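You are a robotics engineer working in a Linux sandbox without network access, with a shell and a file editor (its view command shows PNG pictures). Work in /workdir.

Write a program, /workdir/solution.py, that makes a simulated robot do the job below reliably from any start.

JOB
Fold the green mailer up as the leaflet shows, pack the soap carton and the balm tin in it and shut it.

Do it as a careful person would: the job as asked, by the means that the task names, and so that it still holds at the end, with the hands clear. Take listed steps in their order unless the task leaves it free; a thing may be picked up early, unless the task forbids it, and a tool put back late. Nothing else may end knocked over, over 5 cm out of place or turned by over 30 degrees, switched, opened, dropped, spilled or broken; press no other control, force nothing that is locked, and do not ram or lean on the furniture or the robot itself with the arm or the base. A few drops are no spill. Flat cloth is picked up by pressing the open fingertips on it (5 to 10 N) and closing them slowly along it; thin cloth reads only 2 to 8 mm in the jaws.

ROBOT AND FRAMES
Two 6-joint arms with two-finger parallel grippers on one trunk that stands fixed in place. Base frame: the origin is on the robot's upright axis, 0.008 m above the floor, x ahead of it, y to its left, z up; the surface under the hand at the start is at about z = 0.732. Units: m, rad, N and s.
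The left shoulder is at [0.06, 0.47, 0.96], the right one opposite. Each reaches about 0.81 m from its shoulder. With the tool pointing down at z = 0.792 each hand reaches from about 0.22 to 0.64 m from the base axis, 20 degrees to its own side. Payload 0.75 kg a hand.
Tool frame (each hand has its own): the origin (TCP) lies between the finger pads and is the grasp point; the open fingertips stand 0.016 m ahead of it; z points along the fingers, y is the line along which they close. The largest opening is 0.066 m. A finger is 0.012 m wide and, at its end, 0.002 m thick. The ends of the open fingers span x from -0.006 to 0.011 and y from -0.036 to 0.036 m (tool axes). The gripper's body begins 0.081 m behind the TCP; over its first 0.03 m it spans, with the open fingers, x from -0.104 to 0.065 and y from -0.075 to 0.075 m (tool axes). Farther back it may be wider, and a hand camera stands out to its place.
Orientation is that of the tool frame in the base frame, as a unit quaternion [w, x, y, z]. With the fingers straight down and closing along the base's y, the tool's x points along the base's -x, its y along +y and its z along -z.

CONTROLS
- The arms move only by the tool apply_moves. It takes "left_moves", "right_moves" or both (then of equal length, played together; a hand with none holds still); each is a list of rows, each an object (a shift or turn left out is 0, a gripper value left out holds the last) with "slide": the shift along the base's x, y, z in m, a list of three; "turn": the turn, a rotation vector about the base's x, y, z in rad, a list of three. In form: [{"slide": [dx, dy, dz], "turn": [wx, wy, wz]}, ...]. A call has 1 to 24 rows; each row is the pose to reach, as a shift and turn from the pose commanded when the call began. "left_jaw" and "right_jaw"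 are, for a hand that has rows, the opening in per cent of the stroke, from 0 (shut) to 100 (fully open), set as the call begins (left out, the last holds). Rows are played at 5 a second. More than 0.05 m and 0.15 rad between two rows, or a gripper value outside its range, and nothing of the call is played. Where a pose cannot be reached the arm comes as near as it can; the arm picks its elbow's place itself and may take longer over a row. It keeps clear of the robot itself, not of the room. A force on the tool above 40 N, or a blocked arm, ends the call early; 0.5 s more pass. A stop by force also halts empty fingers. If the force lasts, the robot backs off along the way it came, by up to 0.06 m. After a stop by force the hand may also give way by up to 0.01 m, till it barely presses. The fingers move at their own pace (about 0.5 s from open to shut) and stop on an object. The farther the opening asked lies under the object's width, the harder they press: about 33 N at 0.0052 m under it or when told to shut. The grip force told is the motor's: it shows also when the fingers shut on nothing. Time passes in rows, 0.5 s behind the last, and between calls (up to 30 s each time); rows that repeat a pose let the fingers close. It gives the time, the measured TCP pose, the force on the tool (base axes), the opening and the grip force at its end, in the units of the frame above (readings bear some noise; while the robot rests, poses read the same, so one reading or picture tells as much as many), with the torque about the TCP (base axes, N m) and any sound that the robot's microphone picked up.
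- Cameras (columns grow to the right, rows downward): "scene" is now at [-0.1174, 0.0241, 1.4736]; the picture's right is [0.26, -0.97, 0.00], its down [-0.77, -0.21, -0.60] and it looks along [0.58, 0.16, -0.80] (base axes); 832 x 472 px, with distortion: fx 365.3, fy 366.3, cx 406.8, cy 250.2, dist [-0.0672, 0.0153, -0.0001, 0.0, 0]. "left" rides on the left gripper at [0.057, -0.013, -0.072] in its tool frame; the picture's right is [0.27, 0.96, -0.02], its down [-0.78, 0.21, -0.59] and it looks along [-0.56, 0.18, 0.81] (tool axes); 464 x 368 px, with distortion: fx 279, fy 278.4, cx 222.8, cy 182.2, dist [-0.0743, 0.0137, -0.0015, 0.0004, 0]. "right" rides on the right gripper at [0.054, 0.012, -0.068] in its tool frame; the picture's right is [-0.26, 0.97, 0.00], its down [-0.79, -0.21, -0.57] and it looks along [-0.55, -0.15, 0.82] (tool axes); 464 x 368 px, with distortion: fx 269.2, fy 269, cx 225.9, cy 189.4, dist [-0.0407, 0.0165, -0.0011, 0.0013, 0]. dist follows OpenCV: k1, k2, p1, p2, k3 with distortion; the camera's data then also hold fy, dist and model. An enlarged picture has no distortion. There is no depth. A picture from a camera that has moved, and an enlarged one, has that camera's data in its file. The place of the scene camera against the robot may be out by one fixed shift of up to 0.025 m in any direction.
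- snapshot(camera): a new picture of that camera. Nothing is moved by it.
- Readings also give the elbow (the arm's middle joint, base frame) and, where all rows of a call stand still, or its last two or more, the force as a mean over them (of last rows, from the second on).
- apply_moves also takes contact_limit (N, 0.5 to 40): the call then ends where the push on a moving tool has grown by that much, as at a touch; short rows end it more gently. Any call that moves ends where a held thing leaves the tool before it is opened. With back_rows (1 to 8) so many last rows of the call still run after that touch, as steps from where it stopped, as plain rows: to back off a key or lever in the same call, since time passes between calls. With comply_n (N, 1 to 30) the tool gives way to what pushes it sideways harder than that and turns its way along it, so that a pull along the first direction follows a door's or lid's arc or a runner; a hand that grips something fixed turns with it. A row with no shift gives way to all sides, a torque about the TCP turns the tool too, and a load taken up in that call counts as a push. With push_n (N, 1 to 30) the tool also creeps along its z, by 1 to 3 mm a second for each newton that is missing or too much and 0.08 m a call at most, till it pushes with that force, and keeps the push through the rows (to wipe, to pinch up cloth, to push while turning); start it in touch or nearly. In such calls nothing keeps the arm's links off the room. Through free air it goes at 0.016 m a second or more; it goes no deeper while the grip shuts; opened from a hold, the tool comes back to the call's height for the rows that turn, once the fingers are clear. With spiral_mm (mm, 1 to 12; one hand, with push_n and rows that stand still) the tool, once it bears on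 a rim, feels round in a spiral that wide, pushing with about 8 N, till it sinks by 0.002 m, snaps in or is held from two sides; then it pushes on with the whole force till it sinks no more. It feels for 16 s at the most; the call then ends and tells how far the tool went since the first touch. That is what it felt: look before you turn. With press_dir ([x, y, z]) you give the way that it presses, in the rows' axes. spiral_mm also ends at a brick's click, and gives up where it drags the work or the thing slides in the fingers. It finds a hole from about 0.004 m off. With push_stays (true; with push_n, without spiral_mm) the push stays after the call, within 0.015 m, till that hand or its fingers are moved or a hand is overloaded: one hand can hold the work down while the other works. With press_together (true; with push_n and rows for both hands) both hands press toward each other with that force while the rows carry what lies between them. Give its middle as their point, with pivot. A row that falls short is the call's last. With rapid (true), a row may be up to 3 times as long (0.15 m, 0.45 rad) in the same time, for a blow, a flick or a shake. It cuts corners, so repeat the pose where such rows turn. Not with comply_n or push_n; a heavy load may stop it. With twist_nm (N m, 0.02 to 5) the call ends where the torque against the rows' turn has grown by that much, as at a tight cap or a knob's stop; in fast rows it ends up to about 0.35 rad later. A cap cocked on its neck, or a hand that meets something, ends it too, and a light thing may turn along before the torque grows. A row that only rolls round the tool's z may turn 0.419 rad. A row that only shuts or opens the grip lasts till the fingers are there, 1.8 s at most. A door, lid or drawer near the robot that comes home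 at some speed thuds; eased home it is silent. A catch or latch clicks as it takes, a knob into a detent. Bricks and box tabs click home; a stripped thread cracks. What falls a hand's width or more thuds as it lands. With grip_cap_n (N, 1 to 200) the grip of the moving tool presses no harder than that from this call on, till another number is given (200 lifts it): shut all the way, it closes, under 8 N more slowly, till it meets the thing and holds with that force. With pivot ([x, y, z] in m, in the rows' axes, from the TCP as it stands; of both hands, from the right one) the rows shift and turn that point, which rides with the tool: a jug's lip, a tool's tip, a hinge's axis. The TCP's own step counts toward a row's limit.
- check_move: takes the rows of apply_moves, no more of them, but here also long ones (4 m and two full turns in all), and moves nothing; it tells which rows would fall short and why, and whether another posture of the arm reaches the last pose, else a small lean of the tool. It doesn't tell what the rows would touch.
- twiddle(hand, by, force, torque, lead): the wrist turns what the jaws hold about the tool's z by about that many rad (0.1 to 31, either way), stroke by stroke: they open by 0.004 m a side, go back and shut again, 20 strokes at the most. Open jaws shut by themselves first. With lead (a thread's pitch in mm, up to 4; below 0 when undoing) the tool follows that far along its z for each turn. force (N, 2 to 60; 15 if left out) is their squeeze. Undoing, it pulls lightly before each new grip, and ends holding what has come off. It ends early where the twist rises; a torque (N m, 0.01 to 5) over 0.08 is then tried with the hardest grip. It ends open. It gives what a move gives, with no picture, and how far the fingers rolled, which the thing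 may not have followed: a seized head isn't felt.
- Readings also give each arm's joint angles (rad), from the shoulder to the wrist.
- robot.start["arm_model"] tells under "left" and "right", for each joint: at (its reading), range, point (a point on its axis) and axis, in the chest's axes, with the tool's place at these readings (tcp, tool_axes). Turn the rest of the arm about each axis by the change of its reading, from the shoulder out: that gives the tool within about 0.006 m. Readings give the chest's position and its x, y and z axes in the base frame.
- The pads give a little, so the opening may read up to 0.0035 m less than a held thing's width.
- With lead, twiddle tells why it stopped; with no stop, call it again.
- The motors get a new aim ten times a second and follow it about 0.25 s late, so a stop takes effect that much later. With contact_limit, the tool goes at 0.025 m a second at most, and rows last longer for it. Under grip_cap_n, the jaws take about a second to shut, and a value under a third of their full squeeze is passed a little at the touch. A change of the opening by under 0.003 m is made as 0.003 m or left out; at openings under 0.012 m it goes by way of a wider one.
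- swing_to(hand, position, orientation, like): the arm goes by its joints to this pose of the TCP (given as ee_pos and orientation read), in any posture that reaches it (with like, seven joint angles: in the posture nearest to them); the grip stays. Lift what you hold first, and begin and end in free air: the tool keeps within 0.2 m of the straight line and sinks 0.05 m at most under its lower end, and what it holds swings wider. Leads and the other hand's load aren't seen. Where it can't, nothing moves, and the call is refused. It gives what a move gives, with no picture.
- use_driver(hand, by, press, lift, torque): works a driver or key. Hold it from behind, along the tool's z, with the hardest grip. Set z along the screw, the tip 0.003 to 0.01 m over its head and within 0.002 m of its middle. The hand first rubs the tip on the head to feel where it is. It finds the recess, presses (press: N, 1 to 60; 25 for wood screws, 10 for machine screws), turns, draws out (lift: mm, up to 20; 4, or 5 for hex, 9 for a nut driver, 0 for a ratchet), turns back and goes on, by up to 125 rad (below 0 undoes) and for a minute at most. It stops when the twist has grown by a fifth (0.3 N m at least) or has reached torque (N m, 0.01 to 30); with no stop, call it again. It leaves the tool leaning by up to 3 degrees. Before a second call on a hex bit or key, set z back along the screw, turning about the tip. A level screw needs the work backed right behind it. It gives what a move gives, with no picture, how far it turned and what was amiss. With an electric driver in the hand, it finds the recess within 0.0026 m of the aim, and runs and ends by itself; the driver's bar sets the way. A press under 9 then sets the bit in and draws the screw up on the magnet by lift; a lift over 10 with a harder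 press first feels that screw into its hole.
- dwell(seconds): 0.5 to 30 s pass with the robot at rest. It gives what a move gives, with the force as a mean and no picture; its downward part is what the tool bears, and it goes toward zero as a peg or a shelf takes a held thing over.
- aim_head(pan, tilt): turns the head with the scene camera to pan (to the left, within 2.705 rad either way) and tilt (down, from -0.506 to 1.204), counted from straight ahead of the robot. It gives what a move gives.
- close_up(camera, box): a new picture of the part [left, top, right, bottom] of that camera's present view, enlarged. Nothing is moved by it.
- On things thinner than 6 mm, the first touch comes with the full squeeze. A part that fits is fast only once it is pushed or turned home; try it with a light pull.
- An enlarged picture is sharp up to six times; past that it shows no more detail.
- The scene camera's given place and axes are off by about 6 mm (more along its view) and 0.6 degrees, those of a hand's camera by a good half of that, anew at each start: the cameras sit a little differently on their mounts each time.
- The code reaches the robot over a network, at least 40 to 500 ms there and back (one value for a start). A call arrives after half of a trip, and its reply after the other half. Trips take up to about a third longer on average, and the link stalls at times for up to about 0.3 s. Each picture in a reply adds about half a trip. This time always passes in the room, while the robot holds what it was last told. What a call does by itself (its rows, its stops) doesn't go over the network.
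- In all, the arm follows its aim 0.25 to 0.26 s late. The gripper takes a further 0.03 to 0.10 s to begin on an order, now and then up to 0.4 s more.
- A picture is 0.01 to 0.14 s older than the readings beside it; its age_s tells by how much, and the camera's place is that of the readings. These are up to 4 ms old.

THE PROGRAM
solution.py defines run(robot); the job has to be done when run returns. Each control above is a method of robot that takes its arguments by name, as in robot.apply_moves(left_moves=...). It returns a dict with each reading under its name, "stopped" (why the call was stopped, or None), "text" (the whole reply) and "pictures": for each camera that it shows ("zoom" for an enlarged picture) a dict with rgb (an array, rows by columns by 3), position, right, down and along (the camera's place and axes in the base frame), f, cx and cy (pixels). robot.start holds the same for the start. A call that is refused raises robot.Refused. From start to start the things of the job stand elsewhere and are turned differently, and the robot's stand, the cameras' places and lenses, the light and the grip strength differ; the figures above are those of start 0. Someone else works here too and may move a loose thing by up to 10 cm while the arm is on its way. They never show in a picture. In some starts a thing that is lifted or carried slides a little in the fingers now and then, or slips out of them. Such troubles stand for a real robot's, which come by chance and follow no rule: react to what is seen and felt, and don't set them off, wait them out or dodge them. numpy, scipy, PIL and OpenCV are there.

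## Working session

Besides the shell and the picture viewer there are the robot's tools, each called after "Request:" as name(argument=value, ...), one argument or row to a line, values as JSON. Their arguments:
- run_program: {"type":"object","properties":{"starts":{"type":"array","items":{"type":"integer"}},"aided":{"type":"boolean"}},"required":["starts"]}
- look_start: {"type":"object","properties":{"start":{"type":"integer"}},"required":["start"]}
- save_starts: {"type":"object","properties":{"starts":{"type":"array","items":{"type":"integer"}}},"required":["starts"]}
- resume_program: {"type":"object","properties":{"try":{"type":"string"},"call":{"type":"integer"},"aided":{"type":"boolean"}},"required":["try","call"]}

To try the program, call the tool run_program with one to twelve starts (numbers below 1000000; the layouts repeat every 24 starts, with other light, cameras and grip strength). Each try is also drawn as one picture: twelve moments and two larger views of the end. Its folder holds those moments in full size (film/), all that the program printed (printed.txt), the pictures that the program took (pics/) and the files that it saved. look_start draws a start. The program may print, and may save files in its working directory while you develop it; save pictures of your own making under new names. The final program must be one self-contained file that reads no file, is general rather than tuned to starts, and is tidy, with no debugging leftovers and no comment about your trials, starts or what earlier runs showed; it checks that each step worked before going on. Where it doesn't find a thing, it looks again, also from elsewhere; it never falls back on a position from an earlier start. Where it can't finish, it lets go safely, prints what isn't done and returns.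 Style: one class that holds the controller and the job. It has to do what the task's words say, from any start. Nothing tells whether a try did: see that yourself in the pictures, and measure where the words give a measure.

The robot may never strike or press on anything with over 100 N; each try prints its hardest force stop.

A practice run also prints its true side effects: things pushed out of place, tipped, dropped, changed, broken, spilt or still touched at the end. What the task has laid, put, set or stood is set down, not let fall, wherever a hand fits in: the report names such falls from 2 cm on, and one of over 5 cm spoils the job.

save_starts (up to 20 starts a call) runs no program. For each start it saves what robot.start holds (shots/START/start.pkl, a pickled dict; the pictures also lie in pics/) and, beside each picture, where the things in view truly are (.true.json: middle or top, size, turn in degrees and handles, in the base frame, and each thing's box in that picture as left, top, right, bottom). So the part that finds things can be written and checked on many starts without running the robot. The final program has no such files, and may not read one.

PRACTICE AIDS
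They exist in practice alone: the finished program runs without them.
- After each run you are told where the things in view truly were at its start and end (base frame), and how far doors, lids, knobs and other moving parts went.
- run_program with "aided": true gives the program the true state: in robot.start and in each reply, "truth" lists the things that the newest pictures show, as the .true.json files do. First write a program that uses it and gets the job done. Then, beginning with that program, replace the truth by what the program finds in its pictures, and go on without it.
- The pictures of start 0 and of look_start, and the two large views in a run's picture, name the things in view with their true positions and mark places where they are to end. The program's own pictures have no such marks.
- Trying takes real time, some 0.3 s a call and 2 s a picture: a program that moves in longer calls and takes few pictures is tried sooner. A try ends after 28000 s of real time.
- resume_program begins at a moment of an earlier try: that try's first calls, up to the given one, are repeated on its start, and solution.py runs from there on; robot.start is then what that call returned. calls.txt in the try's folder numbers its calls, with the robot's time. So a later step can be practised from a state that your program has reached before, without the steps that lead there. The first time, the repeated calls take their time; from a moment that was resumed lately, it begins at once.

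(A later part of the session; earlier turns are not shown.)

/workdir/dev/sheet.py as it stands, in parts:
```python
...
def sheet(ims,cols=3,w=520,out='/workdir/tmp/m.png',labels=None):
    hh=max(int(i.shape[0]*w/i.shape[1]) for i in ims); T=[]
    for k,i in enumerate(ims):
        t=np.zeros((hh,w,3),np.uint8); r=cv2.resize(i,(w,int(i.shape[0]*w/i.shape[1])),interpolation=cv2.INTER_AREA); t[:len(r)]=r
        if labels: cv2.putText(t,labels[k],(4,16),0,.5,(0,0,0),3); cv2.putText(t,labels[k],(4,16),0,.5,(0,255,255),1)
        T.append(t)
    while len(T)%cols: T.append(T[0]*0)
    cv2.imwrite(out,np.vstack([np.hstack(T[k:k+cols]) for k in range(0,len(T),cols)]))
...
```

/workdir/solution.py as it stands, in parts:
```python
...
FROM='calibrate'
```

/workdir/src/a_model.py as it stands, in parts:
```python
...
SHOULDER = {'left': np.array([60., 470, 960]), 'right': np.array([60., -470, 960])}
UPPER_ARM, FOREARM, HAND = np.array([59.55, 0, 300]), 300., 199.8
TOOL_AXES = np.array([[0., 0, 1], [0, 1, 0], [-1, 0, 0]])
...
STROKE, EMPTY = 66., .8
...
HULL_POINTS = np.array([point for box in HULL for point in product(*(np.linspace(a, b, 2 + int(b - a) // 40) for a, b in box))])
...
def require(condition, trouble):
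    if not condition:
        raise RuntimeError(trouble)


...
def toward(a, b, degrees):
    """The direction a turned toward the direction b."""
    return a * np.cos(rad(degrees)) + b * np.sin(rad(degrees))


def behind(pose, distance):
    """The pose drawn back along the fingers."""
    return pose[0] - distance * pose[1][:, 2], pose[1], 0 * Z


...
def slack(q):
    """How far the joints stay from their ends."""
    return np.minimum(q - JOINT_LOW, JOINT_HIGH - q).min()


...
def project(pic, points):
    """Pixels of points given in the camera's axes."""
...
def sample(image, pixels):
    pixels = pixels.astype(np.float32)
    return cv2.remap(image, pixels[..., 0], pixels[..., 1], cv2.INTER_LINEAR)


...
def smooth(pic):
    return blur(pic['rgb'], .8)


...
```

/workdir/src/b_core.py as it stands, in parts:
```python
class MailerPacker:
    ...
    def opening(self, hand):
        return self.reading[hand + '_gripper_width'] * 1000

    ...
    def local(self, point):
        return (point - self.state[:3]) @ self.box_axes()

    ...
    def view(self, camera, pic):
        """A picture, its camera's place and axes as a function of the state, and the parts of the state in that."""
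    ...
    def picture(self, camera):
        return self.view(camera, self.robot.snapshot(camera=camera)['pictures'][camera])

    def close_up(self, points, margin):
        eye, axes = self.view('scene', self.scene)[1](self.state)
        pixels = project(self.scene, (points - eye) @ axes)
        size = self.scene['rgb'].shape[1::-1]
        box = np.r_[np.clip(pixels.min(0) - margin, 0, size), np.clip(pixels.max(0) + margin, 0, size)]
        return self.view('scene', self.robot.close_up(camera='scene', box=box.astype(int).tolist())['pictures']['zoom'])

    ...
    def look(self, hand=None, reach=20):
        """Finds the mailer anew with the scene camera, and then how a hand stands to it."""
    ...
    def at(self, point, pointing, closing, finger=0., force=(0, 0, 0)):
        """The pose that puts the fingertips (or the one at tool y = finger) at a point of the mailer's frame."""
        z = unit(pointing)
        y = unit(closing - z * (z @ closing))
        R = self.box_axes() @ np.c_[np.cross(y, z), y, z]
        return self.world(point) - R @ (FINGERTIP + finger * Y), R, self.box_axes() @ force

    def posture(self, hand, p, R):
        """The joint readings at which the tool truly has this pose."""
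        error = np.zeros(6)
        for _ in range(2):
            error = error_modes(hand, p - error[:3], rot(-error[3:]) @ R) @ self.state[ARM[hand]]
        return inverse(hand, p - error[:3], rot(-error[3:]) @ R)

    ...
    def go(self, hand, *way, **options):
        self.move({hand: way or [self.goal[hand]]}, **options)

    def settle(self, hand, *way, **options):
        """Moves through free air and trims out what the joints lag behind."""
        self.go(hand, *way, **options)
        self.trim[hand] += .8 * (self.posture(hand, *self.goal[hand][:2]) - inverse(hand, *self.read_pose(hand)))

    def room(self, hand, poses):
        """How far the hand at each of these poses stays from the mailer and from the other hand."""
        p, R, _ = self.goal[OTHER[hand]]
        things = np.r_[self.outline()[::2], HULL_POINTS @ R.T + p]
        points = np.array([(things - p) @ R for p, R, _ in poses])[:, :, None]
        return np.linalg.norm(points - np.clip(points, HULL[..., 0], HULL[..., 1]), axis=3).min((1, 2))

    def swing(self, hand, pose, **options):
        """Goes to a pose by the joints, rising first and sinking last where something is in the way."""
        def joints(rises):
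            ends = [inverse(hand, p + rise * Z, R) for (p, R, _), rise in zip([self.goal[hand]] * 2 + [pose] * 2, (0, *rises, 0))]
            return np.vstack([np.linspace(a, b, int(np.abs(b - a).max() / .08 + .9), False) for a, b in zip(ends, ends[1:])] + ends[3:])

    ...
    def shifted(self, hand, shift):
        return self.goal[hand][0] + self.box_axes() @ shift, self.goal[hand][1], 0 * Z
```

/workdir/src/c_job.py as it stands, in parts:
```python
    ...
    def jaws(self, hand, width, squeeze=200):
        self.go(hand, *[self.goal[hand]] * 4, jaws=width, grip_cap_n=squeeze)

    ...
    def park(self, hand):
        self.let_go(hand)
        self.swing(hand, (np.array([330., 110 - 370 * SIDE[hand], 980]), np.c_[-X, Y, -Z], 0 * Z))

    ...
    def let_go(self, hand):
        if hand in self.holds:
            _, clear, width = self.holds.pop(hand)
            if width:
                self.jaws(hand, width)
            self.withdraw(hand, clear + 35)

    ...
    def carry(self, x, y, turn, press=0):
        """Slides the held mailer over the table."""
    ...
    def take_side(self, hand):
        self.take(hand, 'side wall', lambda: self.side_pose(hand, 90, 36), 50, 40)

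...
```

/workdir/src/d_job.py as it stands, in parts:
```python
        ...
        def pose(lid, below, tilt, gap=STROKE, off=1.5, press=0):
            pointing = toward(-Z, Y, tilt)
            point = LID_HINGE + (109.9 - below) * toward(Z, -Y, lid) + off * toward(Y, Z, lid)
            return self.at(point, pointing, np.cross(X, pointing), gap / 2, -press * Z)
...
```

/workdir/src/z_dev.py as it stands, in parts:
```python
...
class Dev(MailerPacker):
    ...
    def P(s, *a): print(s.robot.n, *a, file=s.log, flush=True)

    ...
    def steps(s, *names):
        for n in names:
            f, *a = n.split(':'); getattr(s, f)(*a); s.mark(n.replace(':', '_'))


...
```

```bash
cd /workdir && sed -n 1,40p jobs/j17.py | cut -c1-220; cat dev/sheet.py; cat > tmp/it.py <<'EOF'
import sys,json,cv2,numpy as np; sys.path.insert(0,'/workdir/dev'); from sheet import sheet
ims=[]
for i in range(14):
    T={t['name']:t for t in json.load(open(f'/workdir/shots/{i}/pics/000_scene.true.json'))['things']}
    im=cv2.imread(f'/workdir/shots/{i}/pics/000_scene.png'); ims.append(im)
    print(i,*[f"{n[:5]} {np.round(np.array(T[n]['centre'])*1000).astype(int)} {T[n]['yaw']:.0f}" for n in ('soap carton','balm tin','order board','green mailer') if n in T])
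sheet(ims[:12],3,620)
EOF
python3 tmp/it.py
```

```text
def pack(d, name, x):
    t = d.robot.T[name]; top = d.local(np.array([*t['centre'][:2], t['foot_top_z'][1]]) * 1000 - [9, 2, 2]); width = t['size'][1] * 1000
    G = lambda point, ahead: d.at(point + 3 * ahead, toward(-Z, ahead, 18), np.cross(ahead, Z))
    turns = [t['yaw'], t['yaw'] + 180] if 'soap' in name else [0, 30, 60, 90]
    ahead = max((rot(Z * rad(a - d.state[3])) @ X for a in turns), key=lambda a: d.margin('right', G(top, a)))
    d.swing('right', G(top + 90 * Z, ahead), jaws=STROKE)
    d.settle('right', G(top + 20 * Z, ahead)); d.go('right', G(top - 13 * Z, ahead), speed=50)
    d.jaws('right', 0)
    d.go('right', G(top + 70 * Z, ahead)); h = t['size'][2] * 1000 + 3
    d.swing('right', G(x * X - 8 * Y + 100 * Z, Y))
    d.go('right', G(x * X + 40 * Z, Y), G(x * X + 2 * Y + (h - 14) * Z, Y), speed=40); d.peek()
    d.jaws('right', width + 6); d.withdraw('right', 85, 5); d.P(d.robot.T[name])
    if 'soap' in name:
        d.go('right', G(25 * X - 20 * Y + 75 * Z, Y), jaws=0)
        d.go('right', G(25 * X + 12 * Z, Y), G(-8 * X + 12 * Z, Y), G(12 * Z, Y), speed=50); d.withdraw('right', 85, 5)


def hold_lid(d, hand):
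    p, R = d.panel('lid', np.array([35 * SIDE[hand], 210, 0]))
    G = lambda b: d.at(p + b * Z, -Z, -SIDE[hand] * Y)
    d.swing(hand, G(100), jaws=STROKE); d.look('scene', hand)
    d.settle(hand, G(85)); d.go(hand, G(0), speed=60); d.jaws(hand, 0)


def fold_wing(d, hand, most):
    side = SIDE[hand] * X
    hinge, axes = d.panel('lid', 81.8 * side + 178 * Y); inward = axes[:, 2]
    pose = lambda angle, radius=40: d.at(hinge + radius * toward(side, inward, angle) + 4 * toward(side, inward, angle - 90), toward(-side, -Z, 25), np.cross(side, Z))
    p, R, force = pose(-25, 45)
    d.swing(hand, (p - 70 * R[:, 2], R, force), jaws=0)
    d.settle(hand, (p - 35 * R[:, 2], R, force))
    d.go(hand, pose(-25, 45), *map(pose, np.linspace(0, most, 11)), speed=70); d.peek()
    d.robot.dwell(seconds=8)
    d.go(hand, *map(pose, np.linspace(most, 60, 6)), pose(35, 110), speed=70)
    d.expect({hand + ' wing': .6 * most})


def job(d):
    d.cheat = not hasattr(d, 'dry'); d.only = 'LW RW lid tuck'.split()
    pack(d, 'soap carton', -15); pack(d, 'balm tin', 26); d.mark('packed')
import sys,glob,cv2,numpy as np,os
def sheet(ims,cols=3,w=520,out='/workdir/tmp/m.png',labels=None):
    hh=max(int(i.shape[0]*w/i.shape[1]) for i in ims); T=[]
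    for k,i in enumerate(ims):
        t=np.zeros((hh,w,3),np.uint8); r=cv2.resize(i,(w,int(i.shape[0]*w/i.shape[1])),interpolation=cv2.INTER_AREA); t[:len(r)]=r
        if labels: cv2.putText(t,labels[k],(4,16),0,.5,(0,0,0),3); cv2.putText(t,labels[k],(4,16),0,.5,(0,255,255),1)
        T.append(t)
    while len(T)%cols: T.append(T[0]*0)
    cv2.imwrite(out,np.vstack([np.hstack(T[k:k+cols]) for k in range(0,len(T),cols)]))
if __name__=='__main__':
    d=sorted(glob.glob('/workdir/runs/*'),key=lambda s:int(os.path.basename(s).split('_')[0]))[-1] if sys.argv[1]=='last' else glob.glob(f'/workdir/runs/{sys.argv[1]}_*')[0]
    fs=[f for f in sorted(glob.glob(d+'/pics/*.png')) if '/000_' not in f]
    if len(sys.argv)>4: fs=eval('fs['+sys.argv[4]+']') if ':' in sys.argv[4] else [fs[int(k)] for k in sys.argv[4].split(',')]
    sheet([cv2.imread(f) for f in fs],int(sys.argv[2]),int(sys.argv[3]),labels=[os.path.basename(f)[:-4] for f in fs])
0 soap  [342 -65 750] 96 balm  [441 -99 749] 28 order [377 -89 736] -105 green [363 258 734] -64
1 soap  [ 357 -359  754] -40 balm  [ 383 -293  753] 168 order [ 377 -323  741] -40 green [377  41 738] -134
2 soap  [ 271 -159  749] -120 balm  [ 385 -197  748] 52 order [ 317 -177  735] -123 green [323 132 732] -61
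3 soap  [519 -45 753] -124 balm  [ 600 -100  753] -105 green [297 154 738] -77
4 soap  [ 352 -153  761] -111 balm  [ 466 -156  760] -74 green [341 190 745] -110
5 soap  [ 214 -327  748] -6 balm  [ 306 -348  748] 36 order [ 271 -326  734] -105 green [331  -8 732] -118
6 soap  [300 -69 761] 103 balm  [390 -97 759] 86 order [338 -80 746] -88 green [312 223 744] -89
7 soap  [ 495 -212  754] -43 balm  [ 589 -163  753] -101 green [459 203 738] -61
8 soap  [ 390 -247  750] 82 balm  [ 365 -153  749] -127 order [ 373 -207  736] 23 green [295 204 734] -49
9 soap  [464 -76 760] -17 balm  [374 -89 759] 91 order [442 -82 745] 90 green [271 209 743] -75
10 soap  [ 331 -120  755] 168 balm  [ 357 -193  754] -92 order [ 344 -174  740] -168 green [331 165 737] -88
11 soap  [ 365 -319  761] -160 balm  [ 283 -321  761] -10 green [275  33 744] -94
12 soap  [ 508 -197  752] 97 balm  [ 427 -168  751] 14 order [ 471 -178  738] 60 green [358 235 736] -101
13 soap  [408 -84 749] -101 balm  [ 420 -192  748] -51 order [ 414 -124  734] -159 green [251 177 731] -100
```

View /workdir/tmp/m.png

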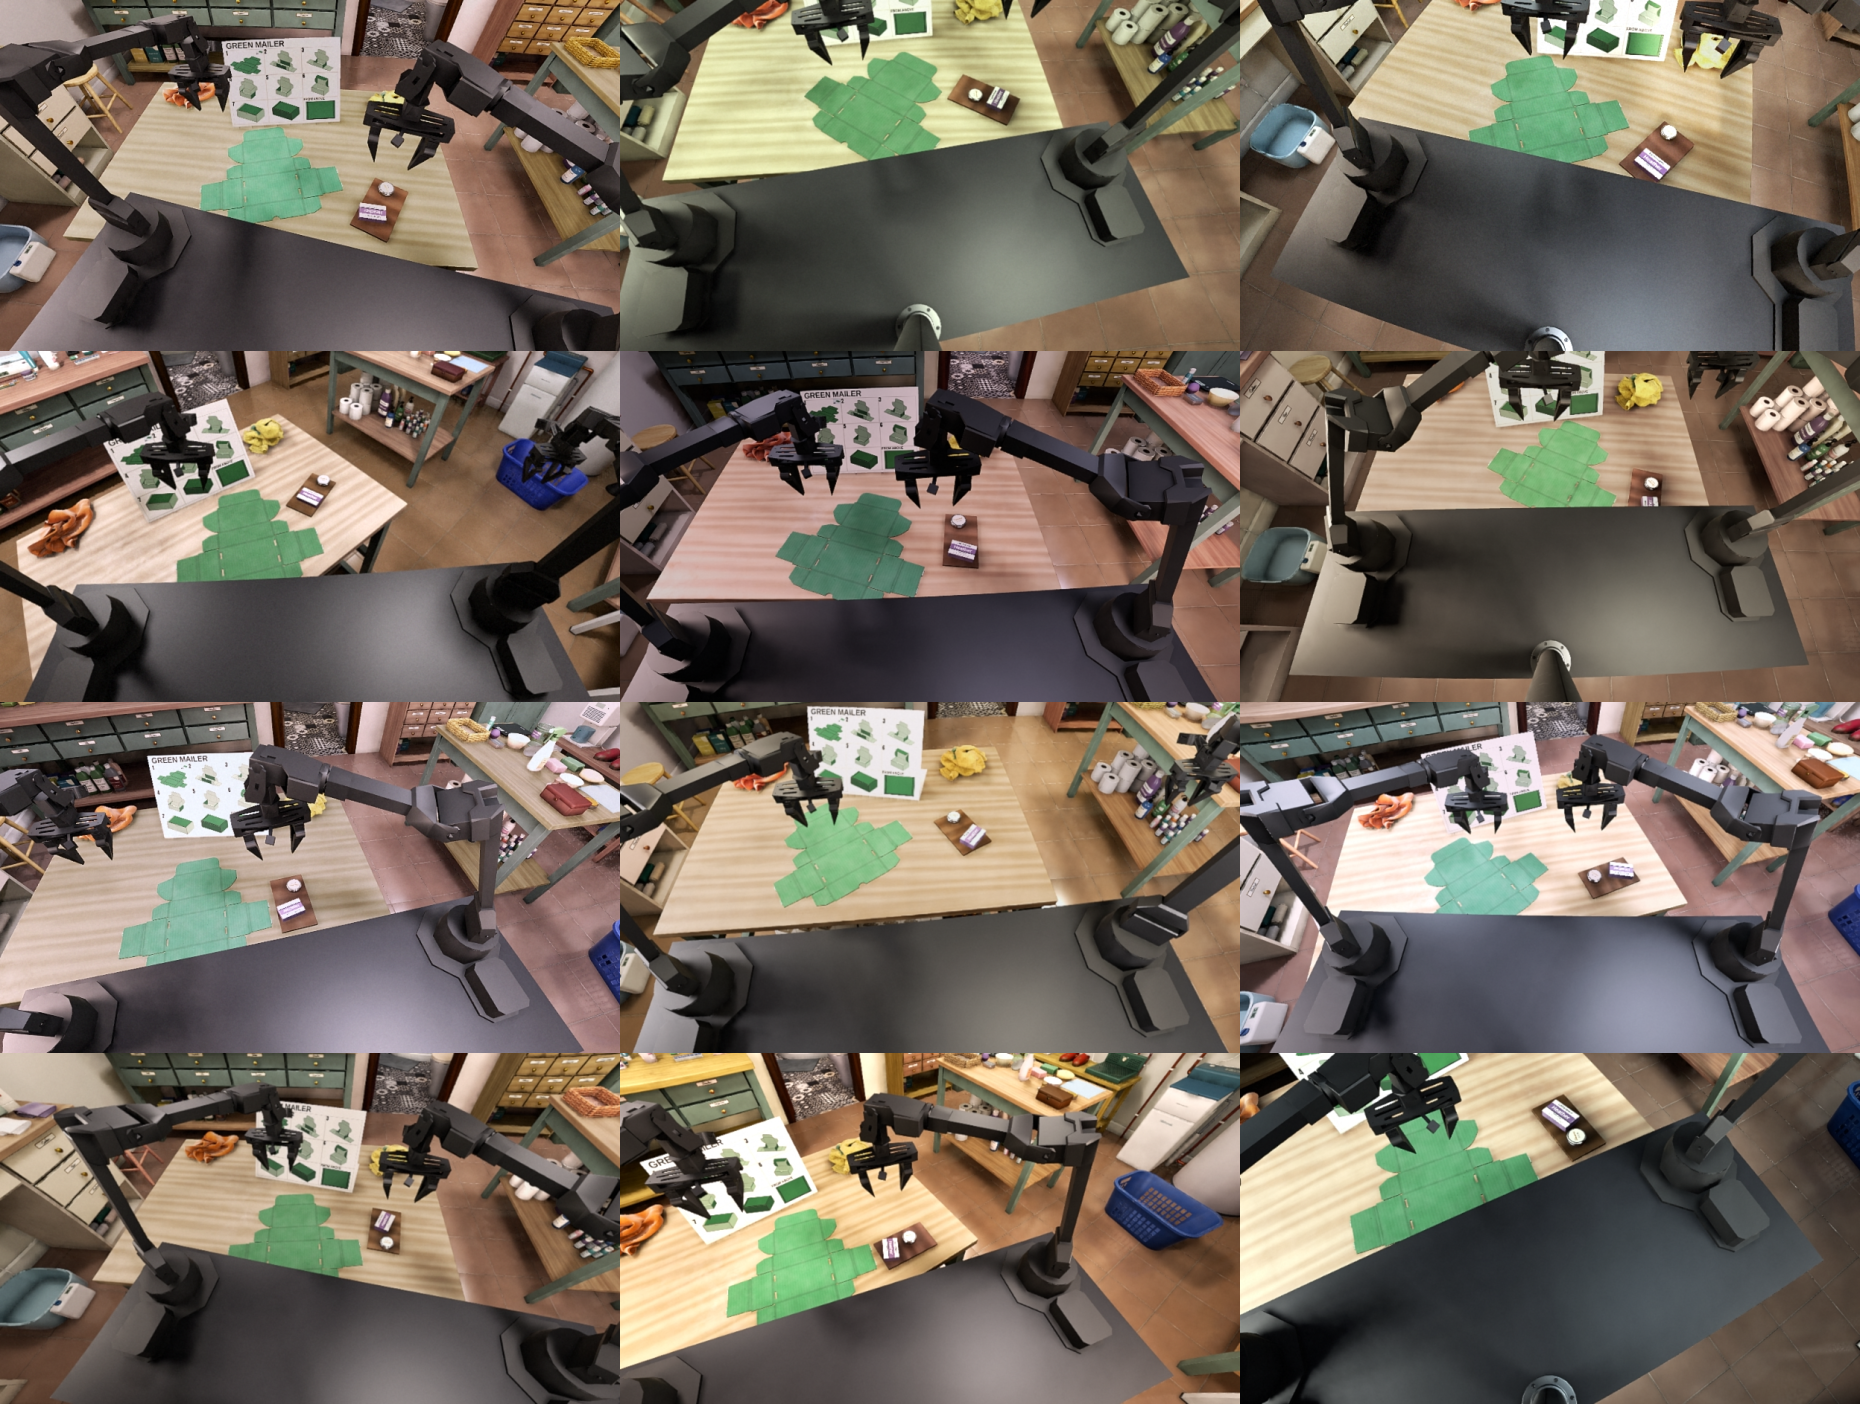

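```bash
cd /workdir && python3 - <<'EOF'
s=open('src/d_job.py').read()
s='''
    def clear_tray(self):
        """Turns the open box to where the right hand reaches into it."""
        self.take_side('left')
        self.park('right')
        self.carry(335, 106, -60)
        self.park('left')

    def top_view(self, view, middle, reach):
        """The picture as if seen from straight above a point, a pixel to the mm."""
        eye, axes = view[1](self.state)
        y, x = np.mgrid[-reach:reach + 1, -reach:reach + 1]
        return sample(smooth(view[0]), project(view[0], (middle + np.dstack([x, y, 0 * x]) - eye) @ axes))

    def spot(self, name, view, middle, reach):
        """The middle of an item's top and the directions in which it may be gripped, if the view shows it."""
        found = ITEMS[name][0](self.top_view(view, middle, reach))
        return found and (middle + [found[0] - reach, found[1] - reach, 0], found[2])

    def find_item(self, name):
        """Looks for an item with the scene camera, and failing that with the hand's from several places."""
        middle = np.array([430, -120, self.state[2] + 27])
        found = self.spot(name, self.close_up(middle + [*product((-220, 220), (-340, 340), [0])], 0), middle, 360)
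        for x, y in product((260, 400, 540), (-330, -170, -50)):
            if not found:
                middle[:2] = x, y
                self.swing('right', (middle + 170 * Z, np.c_[-X, Y, -Z], 0 * Z), jaws=STROKE)
                found = self.spot(name, self.picture('right'), middle, 160)
        require(found, f'the {name} is not to be seen')
        return found

    def item_pose(self, point, ahead):
        return self.at(point + 3 * ahead, toward(-Z, ahead, 24), np.cross(ahead, Z))

    def item_grip(self, top, turns):
        """The grip on an item that best keeps the joints from their ends and the hand off the box and the trunk."""
        def merit(pose):
            hull, q = HULL_POINTS @ pose[1].T + pose[0], self.posture('right', *pose[:2])
            trunk = np.maximum(hull[:, 0] - DECK[0], hull[:, 2] - DECK[1]).min()
            return min(40, 150 * slack(q), trunk, 10 + self.room('right', [pose])[0]) - 2 * np.abs(q - self.joints['right']).max()
        return max((self.item_pose(self.local(top - 16 * Z), toward(X, Y, turn - self.state[3])) for turn in turns), key=merit)

    def pack(self, name):
        hand, place = 'right', ITEMS[name][1] * X
        self.park(hand)
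        self.look()
        found = self.find_item(name)
        for _ in range(4):
            self.swing(hand, behind(self.item_grip(*found), 90), jaws=STROKE)
            top, found = found[0], self.spot(name, self.picture(hand), found[0], 130)
            require(found, f'the {name} has gone')
            if np.linalg.norm(found[0] - top) < 12:
                break
        grip = self.item_grip(*found)
        self.settle(hand, behind(grip, 30), speed=80)
        self.holds[hand] = name, 55, STROKE
        self.go(hand, grip, speed=50)
        self.jaws(hand, 0)
        width = self.opening(hand)
        require(36 < width < 58, f'the fingers missed the {name}')
        self.go(hand, self.shifted(hand, 12 * Z), speed=30)
        self.go(hand, self.shifted(hand, 80 * Z))
        self.swing(hand, self.item_pose(place - 8 * Y + 90 * Z, Y))
        self.settle(hand, self.item_pose(place + 40 * Z, Y), speed=60)
        require(self.opening(hand) > width - 8, f'the {name} slipped from the fingers')
        self.go(hand, self.item_pose(place + 5 * Z, Y), speed=40)
        self.holds[hand] = name, 55, width + 7
        self.let_go(hand)
'''+s
open('src/d_job.py','w').write(s)
s=open('src/a_model.py').read()
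s=s.replace("UPPER_ARM, FOREARM, HAND =","DECK = 170, 833\nUPPER_ARM, FOREARM, HAND =")
s+='''
ITEMS = {'soap carton': (None, -30), 'balm tin': (None, 31)}


'''
open('src/a_model.py','w').write(s)
EOF
cat > jobs/a1.py <<'EOF'
def spot(d, name, view, middle, reach):
    t = d.robot.T[name]; m = d.robot.T['green mailer']
    off = 0 * Z if hasattr(d, 'dry') else np.array(m['centre']) * 1000 - d.state[:3]
    top = np.r_[(np.array(t['centre']) * 1000 - off)[:2], middle[2]]
    if not hasattr(d, 'dry'):
        cv2.imwrite(f'top_{d.robot.n:03d}_{name[:4]}_{reach}.png', d.top_view(view, middle, reach)[..., ::-1])
        d.P('top', name[:4], reach, (top - middle + reach)[:2].round(1).tolist(), t['yaw'], t['size'])
    return top, t['yaw'] + np.arange(0, 360, 180 if 'soap' in name else 20)
def survey(d):
    for name in ITEMS:
        found = d.find_item(name); d.swing('right', behind(d.item_grip(*found), 90), jaws=STROKE); d.spot(name, d.picture('right'), found[0], 130); d.park('right')
Dev.spot = spot; Dev.survey = survey
ALL = 'calibrate,survey,fetch,lift_back,fold_front,fold_back,fold_ear:left:back,fold_ear:left:front,fold_ear:right:back,fold_ear:right:front,fold_right_side,fold_left_side,clear_tray,pack:soap carton,pack:balm tin,fold_tuck,fold_wing:left,fold_wing:right,shut'.split(',')
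def job(d):
    d.steps(*ALL[[n.replace(':', '_') for n in ALL].index(FROM) + 1 if FROM else 0:])
EOF
./mk a1; for i in 0 1 2 3 4 5 6 7 8 9 11 12 13; do echo "-- $i"; python3 dry.py $i | grep -v '^$' | grep -v '^=' | grep -v -E 'lift_side left|bend_wall right|tuck/hull[24]' | cut -c1-200; done
```

```text
-- 0
 281 pack right {'deck': 1.0} [  72.   66.   39.  -19.   56. -130.]
 282 jaws right {'deck': 1.0} [  72.   66.   39.  -19.   56. -130.]
 283 withdraw right {'deck': 1.0} [  74.   49.   53.  -19.   60. -128.]
 302 take left {'hands': 0.0} [ -68.   14.  114.   26.   58. -113.]
 303 take left {'hands': 0.0} [ -66.   18.  116.   28.   52. -115.]
 304 take left {'hands': 0.0} [ -63.   24.  118.   32.   44. -118.]
 305 jaws left {'hands': 6.0} [ -63.   24.  118.   32.   44. -118.]
 306 carry left {'hands': 3.0} [-51.  20. 124.  40.  28. -88.]
-- 1
 286 pack right {'deck': 1.0} [  72.   67.   38.  -19.   56. -130.]
 287 jaws right {'deck': 1.0} [  72.   67.   38.  -19.   56. -130.]
 288 withdraw right {'deck': 1.0} [  74.   49.   53.  -19.   59. -128.]
 306 take left {'hands': 0.0} [ -68.   14.  114.   26.   57. -114.]
 307 take left {'hands': 0.0} [ -66.   18.  116.   29.   52. -115.]
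 308 take left {'hands': 0.0} [ -63.   25.  118.   33.   44. -119.]
 309 jaws left {'hands': 6.0} [ -63.   25.  118.   33.   44. -119.]
 310 carry left {'hands': 3.0} [-51.  20. 124.  42.  27. -89.]
-- 2
 280 pack right {'deck': 1.0} [  72.   67.   38.  -19.   56. -130.]
 281 jaws right {'deck': 1.0} [  72.   67.   38.  -19.   56. -130.]
 282 withdraw right {'deck': 1.0} [  74.   49.   53.  -19.   59. -128.]
 301 take left {'hands': 0.0} [ -68.   14.  114.   26.   57. -114.]
 302 take left {'hands': 0.0} [ -66.   18.  116.   29.   51. -115.]
 303 take left {'hands': 0.0} [ -63.   25.  118.   33.   44. -119.]
 304 jaws left {'hands': 6.0} [ -63.   25.  118.   33.   44. -119.]
 305 carry left {'hands': 3.0} [-51.  20. 124.  42.  27. -89.]
-- 3
 287 pack right {'deck': 1.0} [  72.   67.   38.  -19.   56. -130.]
 288 jaws right {'deck': 1.0} [  72.   67.   38.  -19.   56. -130.]
 289 withdraw right {'deck': 1.0} [  74.   49.   53.  -19.   59. -128.]
 309 take left {'hands': 0.0} [ -68.   14.  114.   26.   57. -114.]
 310 take left {'hands': 0.0} [ -66.   18.  116.   29.   51. -115.]
 311 take left {'hands': 0.0} [ -63.   25.  118.   33.   44. -119.]
 312 jaws left {'hands': 6.0} [ -63.   25.  118.   33.   44. -119.]
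 313 carry left {'hands': 3.0} [-51.  20. 124.  42.  27. -89.]
-- 4
 286 pack right {'deck': 1.0} [  72.   67.   38.  -19.   56. -130.]
 287 jaws right {'deck': 1.0} [  72.   67.   38.  -19.   56. -130.]
 288 withdraw right {'deck': 1.0} [  74.   49.   53.  -19.   59. -128.]
 307 take left {'hands': 0.0} [ -68.   14.  114.   26.   57. -114.]
 308 take left {'hands': 0.0} [ -66.   18.  116.   29.   51. -116.]
 309 take left {'hands': 0.0} [ -63.   25.  118.   33.   44. -119.]
 310 jaws left {'hands': 6.0} [ -63.   25.  118.   33.   44. -119.]
 311 carry left {'hands': 3.0} [-51.  20. 124.  42.  27. -89.]
-- 5
 286 pack right {'deck': 1.0} [  72.   68.   38.  -19.   56. -130.]
 287 jaws right {'deck': 1.0} [  72.   68.   38.  -19.   56. -130.]
 288 withdraw right {'deck': 1.0} [  74.   50.   53.  -20.   58. -128.]
 306 take left {'hands': 0.0} [ -68.   15.  115.   27.   56. -114.]
 307 take left {'hands': 0.0} [ -66.   19.  116.   29.   51. -116.]
 308 take left {'hands': 0.0} [ -63.   26.  118.   33.   43. -119.]
 309 jaws left {'hands': 6.0} [ -63.   26.  118.   33.   43. -119.]
 310 carry left {'hands': 3.0} [-51.  21. 124.  43.  26. -91.]
-- 6
 281 pack right {'deck': 1.0} [  72.   66.   39.  -19.   57. -130.]
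 282 jaws right {'deck': 1.0} [  72.   66.   39.  -19.   57. -130.]
 302 take left {'hands': 0.0} [ -68.   14.  114.   26.   58. -113.]
 303 take left {'hands': 0.0} [ -66.   17.  116.   28.   53. -115.]
 304 take left {'hands': 0.0} [ -63.   24.  117.   32.   45. -118.]
 305 jaws left {'hands': 6.0} [ -63.   24.  117.   32.   45. -118.]
 306 carry left {'hands': 3.0} [-51.  19. 124.  40.  28. -88.]
-- 7
 286 pack right {'deck': 1.0} [  72.   67.   38.  -19.   56. -130.]
 287 jaws right {'deck': 1.0} [  72.   67.   38.  -19.   56. -130.]
 288 withdraw right {'deck': 1.0} [  74.   49.   53.  -19.   59. -128.]
 307 take left {'hands': 0.0} [ -68.   14.  114.   26.   57. -114.]
 308 take left {'hands': 0.0} [ -66.   18.  116.   29.   51. -115.]
 309 take left {'hands': 0.0} [ -63.   25.  118.   33.   44. -119.]
 310 jaws left {'hands': 6.0} [ -63.   25.  118.   33.   44. -119.]
 311 carry left {'hands': 3.0} [-51.  20. 124.  42.  27. -89.]
-- 8
 281 pack right {'deck': 1.0} [  72.   67.   38.  -19.   56. -130.]
 282 jaws right {'deck': 1.0} [  72.   67.   38.  -19.   56. -130.]
 283 withdraw right {'deck': 1.0} [  74.   49.   53.  -20.   59. -128.]
 302 take left {'hands': 0.0} [ -68.   15.  114.   26.   57. -114.]
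 303 take left {'hands': 0.0} [ -66.   19.  116.   29.   51. -116.]
 304 take left {'hands': 0.0} [ -63.   25.  118.   33.   43. -119.]
 305 jaws left {'hands': 6.0} [ -63.   25.  118.   33.   43. -119.]
 306 carry left {'hands': 3.0} [-51.  21. 124.  42.  26. -90.]
-- 9
 282 pack right {'deck': 1.0} [  72.   66.   39.  -19.   56. -130.]
 283 jaws right {'deck': 1.0} [  72.   66.   39.  -19.   56. -130.]
 284 withdraw right {'deck': 1.0} [  74.   49.   53.  -19.   60. -128.]
 303 take left {'hands': 0.0} [ -68.   14.  114.   26.   58. -113.]
 304 take left {'hands': 0.0} [ -66.   18.  116.   28.   52. -115.]
 305 take left {'hands': 0.0} [ -63.   24.  118.   32.   44. -118.]
 306 jaws left {'hands': 6.0} [ -63.   24.  118.   32.   44. -118.]
 307 carry left {'hands': 3.0} [-51.  20. 124.  41.  28. -88.]
-- 11
 285 pack right {'deck': 1.0} [  72.   67.   38.  -19.   56. -130.]
 286 jaws right {'deck': 1.0} [  72.   67.   38.  -19.   56. -130.]
 287 withdraw right {'deck': 1.0} [  74.   49.   53.  -19.   59. -128.]
 305 take left {'hands': 0.0} [ -68.   14.  114.   26.   58. -114.]
 306 take left {'hands': 0.0} [ -66.   18.  116.   28.   52. -115.]
 307 take left {'hands': 0.0} [ -63.   25.  118.   33.   44. -118.]
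 308 jaws left {'hands': 6.0} [ -63.   25.  118.   33.   44. -118.]
 309 carry left {'hands': 3.0} [-51.  20. 124.  41.  27. -89.]
-- 12
 286 pack right {'deck': 1.0} [  72.   67.   38.  -19.   56. -130.]
 287 jaws right {'deck': 1.0} [  72.   67.   38.  -19.   56. -130.]
 288 withdraw right {'deck': 1.0} [  74.   49.   53.  -19.   59. -128.]
 307 take left {'hands': 0.0} [ -68.   15.  114.   26.   57. -114.]
 308 take left {'hands': 0.0} [ -66.   19.  116.   29.   51. -116.]
 309 take left {'hands': 0.0} [ -63.   25.  118.   33.   43. -119.]
 310 jaws left {'hands': 6.0} [ -63.   25.  118.   33.   43. -119.]
 311 carry left {'hands': 3.0} [-51.  21. 124.  42.  27. -90.]
-- 13
 281 pack right {'deck': 1.0} [  72.   68.   38.  -19.   56. -130.]
 282 jaws right {'deck': 1.0} [  72.   68.   38.  -19.   56. -130.]
 283 withdraw right {'deck': 1.0} [  74.   50.   53.  -20.   58. -128.]
 302 take left {'hands': 0.0} [ -68.   15.  115.   27.   57. -114.]
 303 take left {'hands': 0.0} [ -66.   19.  116.   29.   51. -116.]
 304 take left {'hands': 0.0} [ -63.   26.  118.   33.   43. -119.]
 305 jaws left {'hands': 6.0} [ -63.   26.  118.   33.   43. -119.]
 306 carry left {'hands': 3.0} [-51.  21. 124.  43.  26. -91.]
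```

```bash
cd /workdir && python3 - <<'EOF'
s=open('src/d_job.py').read()
s=s.replace("self.carry(335, 106, -60)","self.carry(347, 103, -60)")
s=s.replace("""width + 7
        self.let_go(hand)
""","""width + 7
        self.park(hand)
""").replace("""        self.park(hand)
        self.look()
        found = self.find_item""","""        self.look()
        found = self.find_item""")
open('src/d_job.py','w').write(s)
EOF
./mk a1; for i in 3 5; do echo "-- $i"; python3 dry.py $i | grep -v '^$' | grep -v '^=' | grep -v -E 'lift_side left|bend_wall right|tuck/hull[24]' | cut -c1-200 | head -5; done
```

```text
-- 3
-- 5
```

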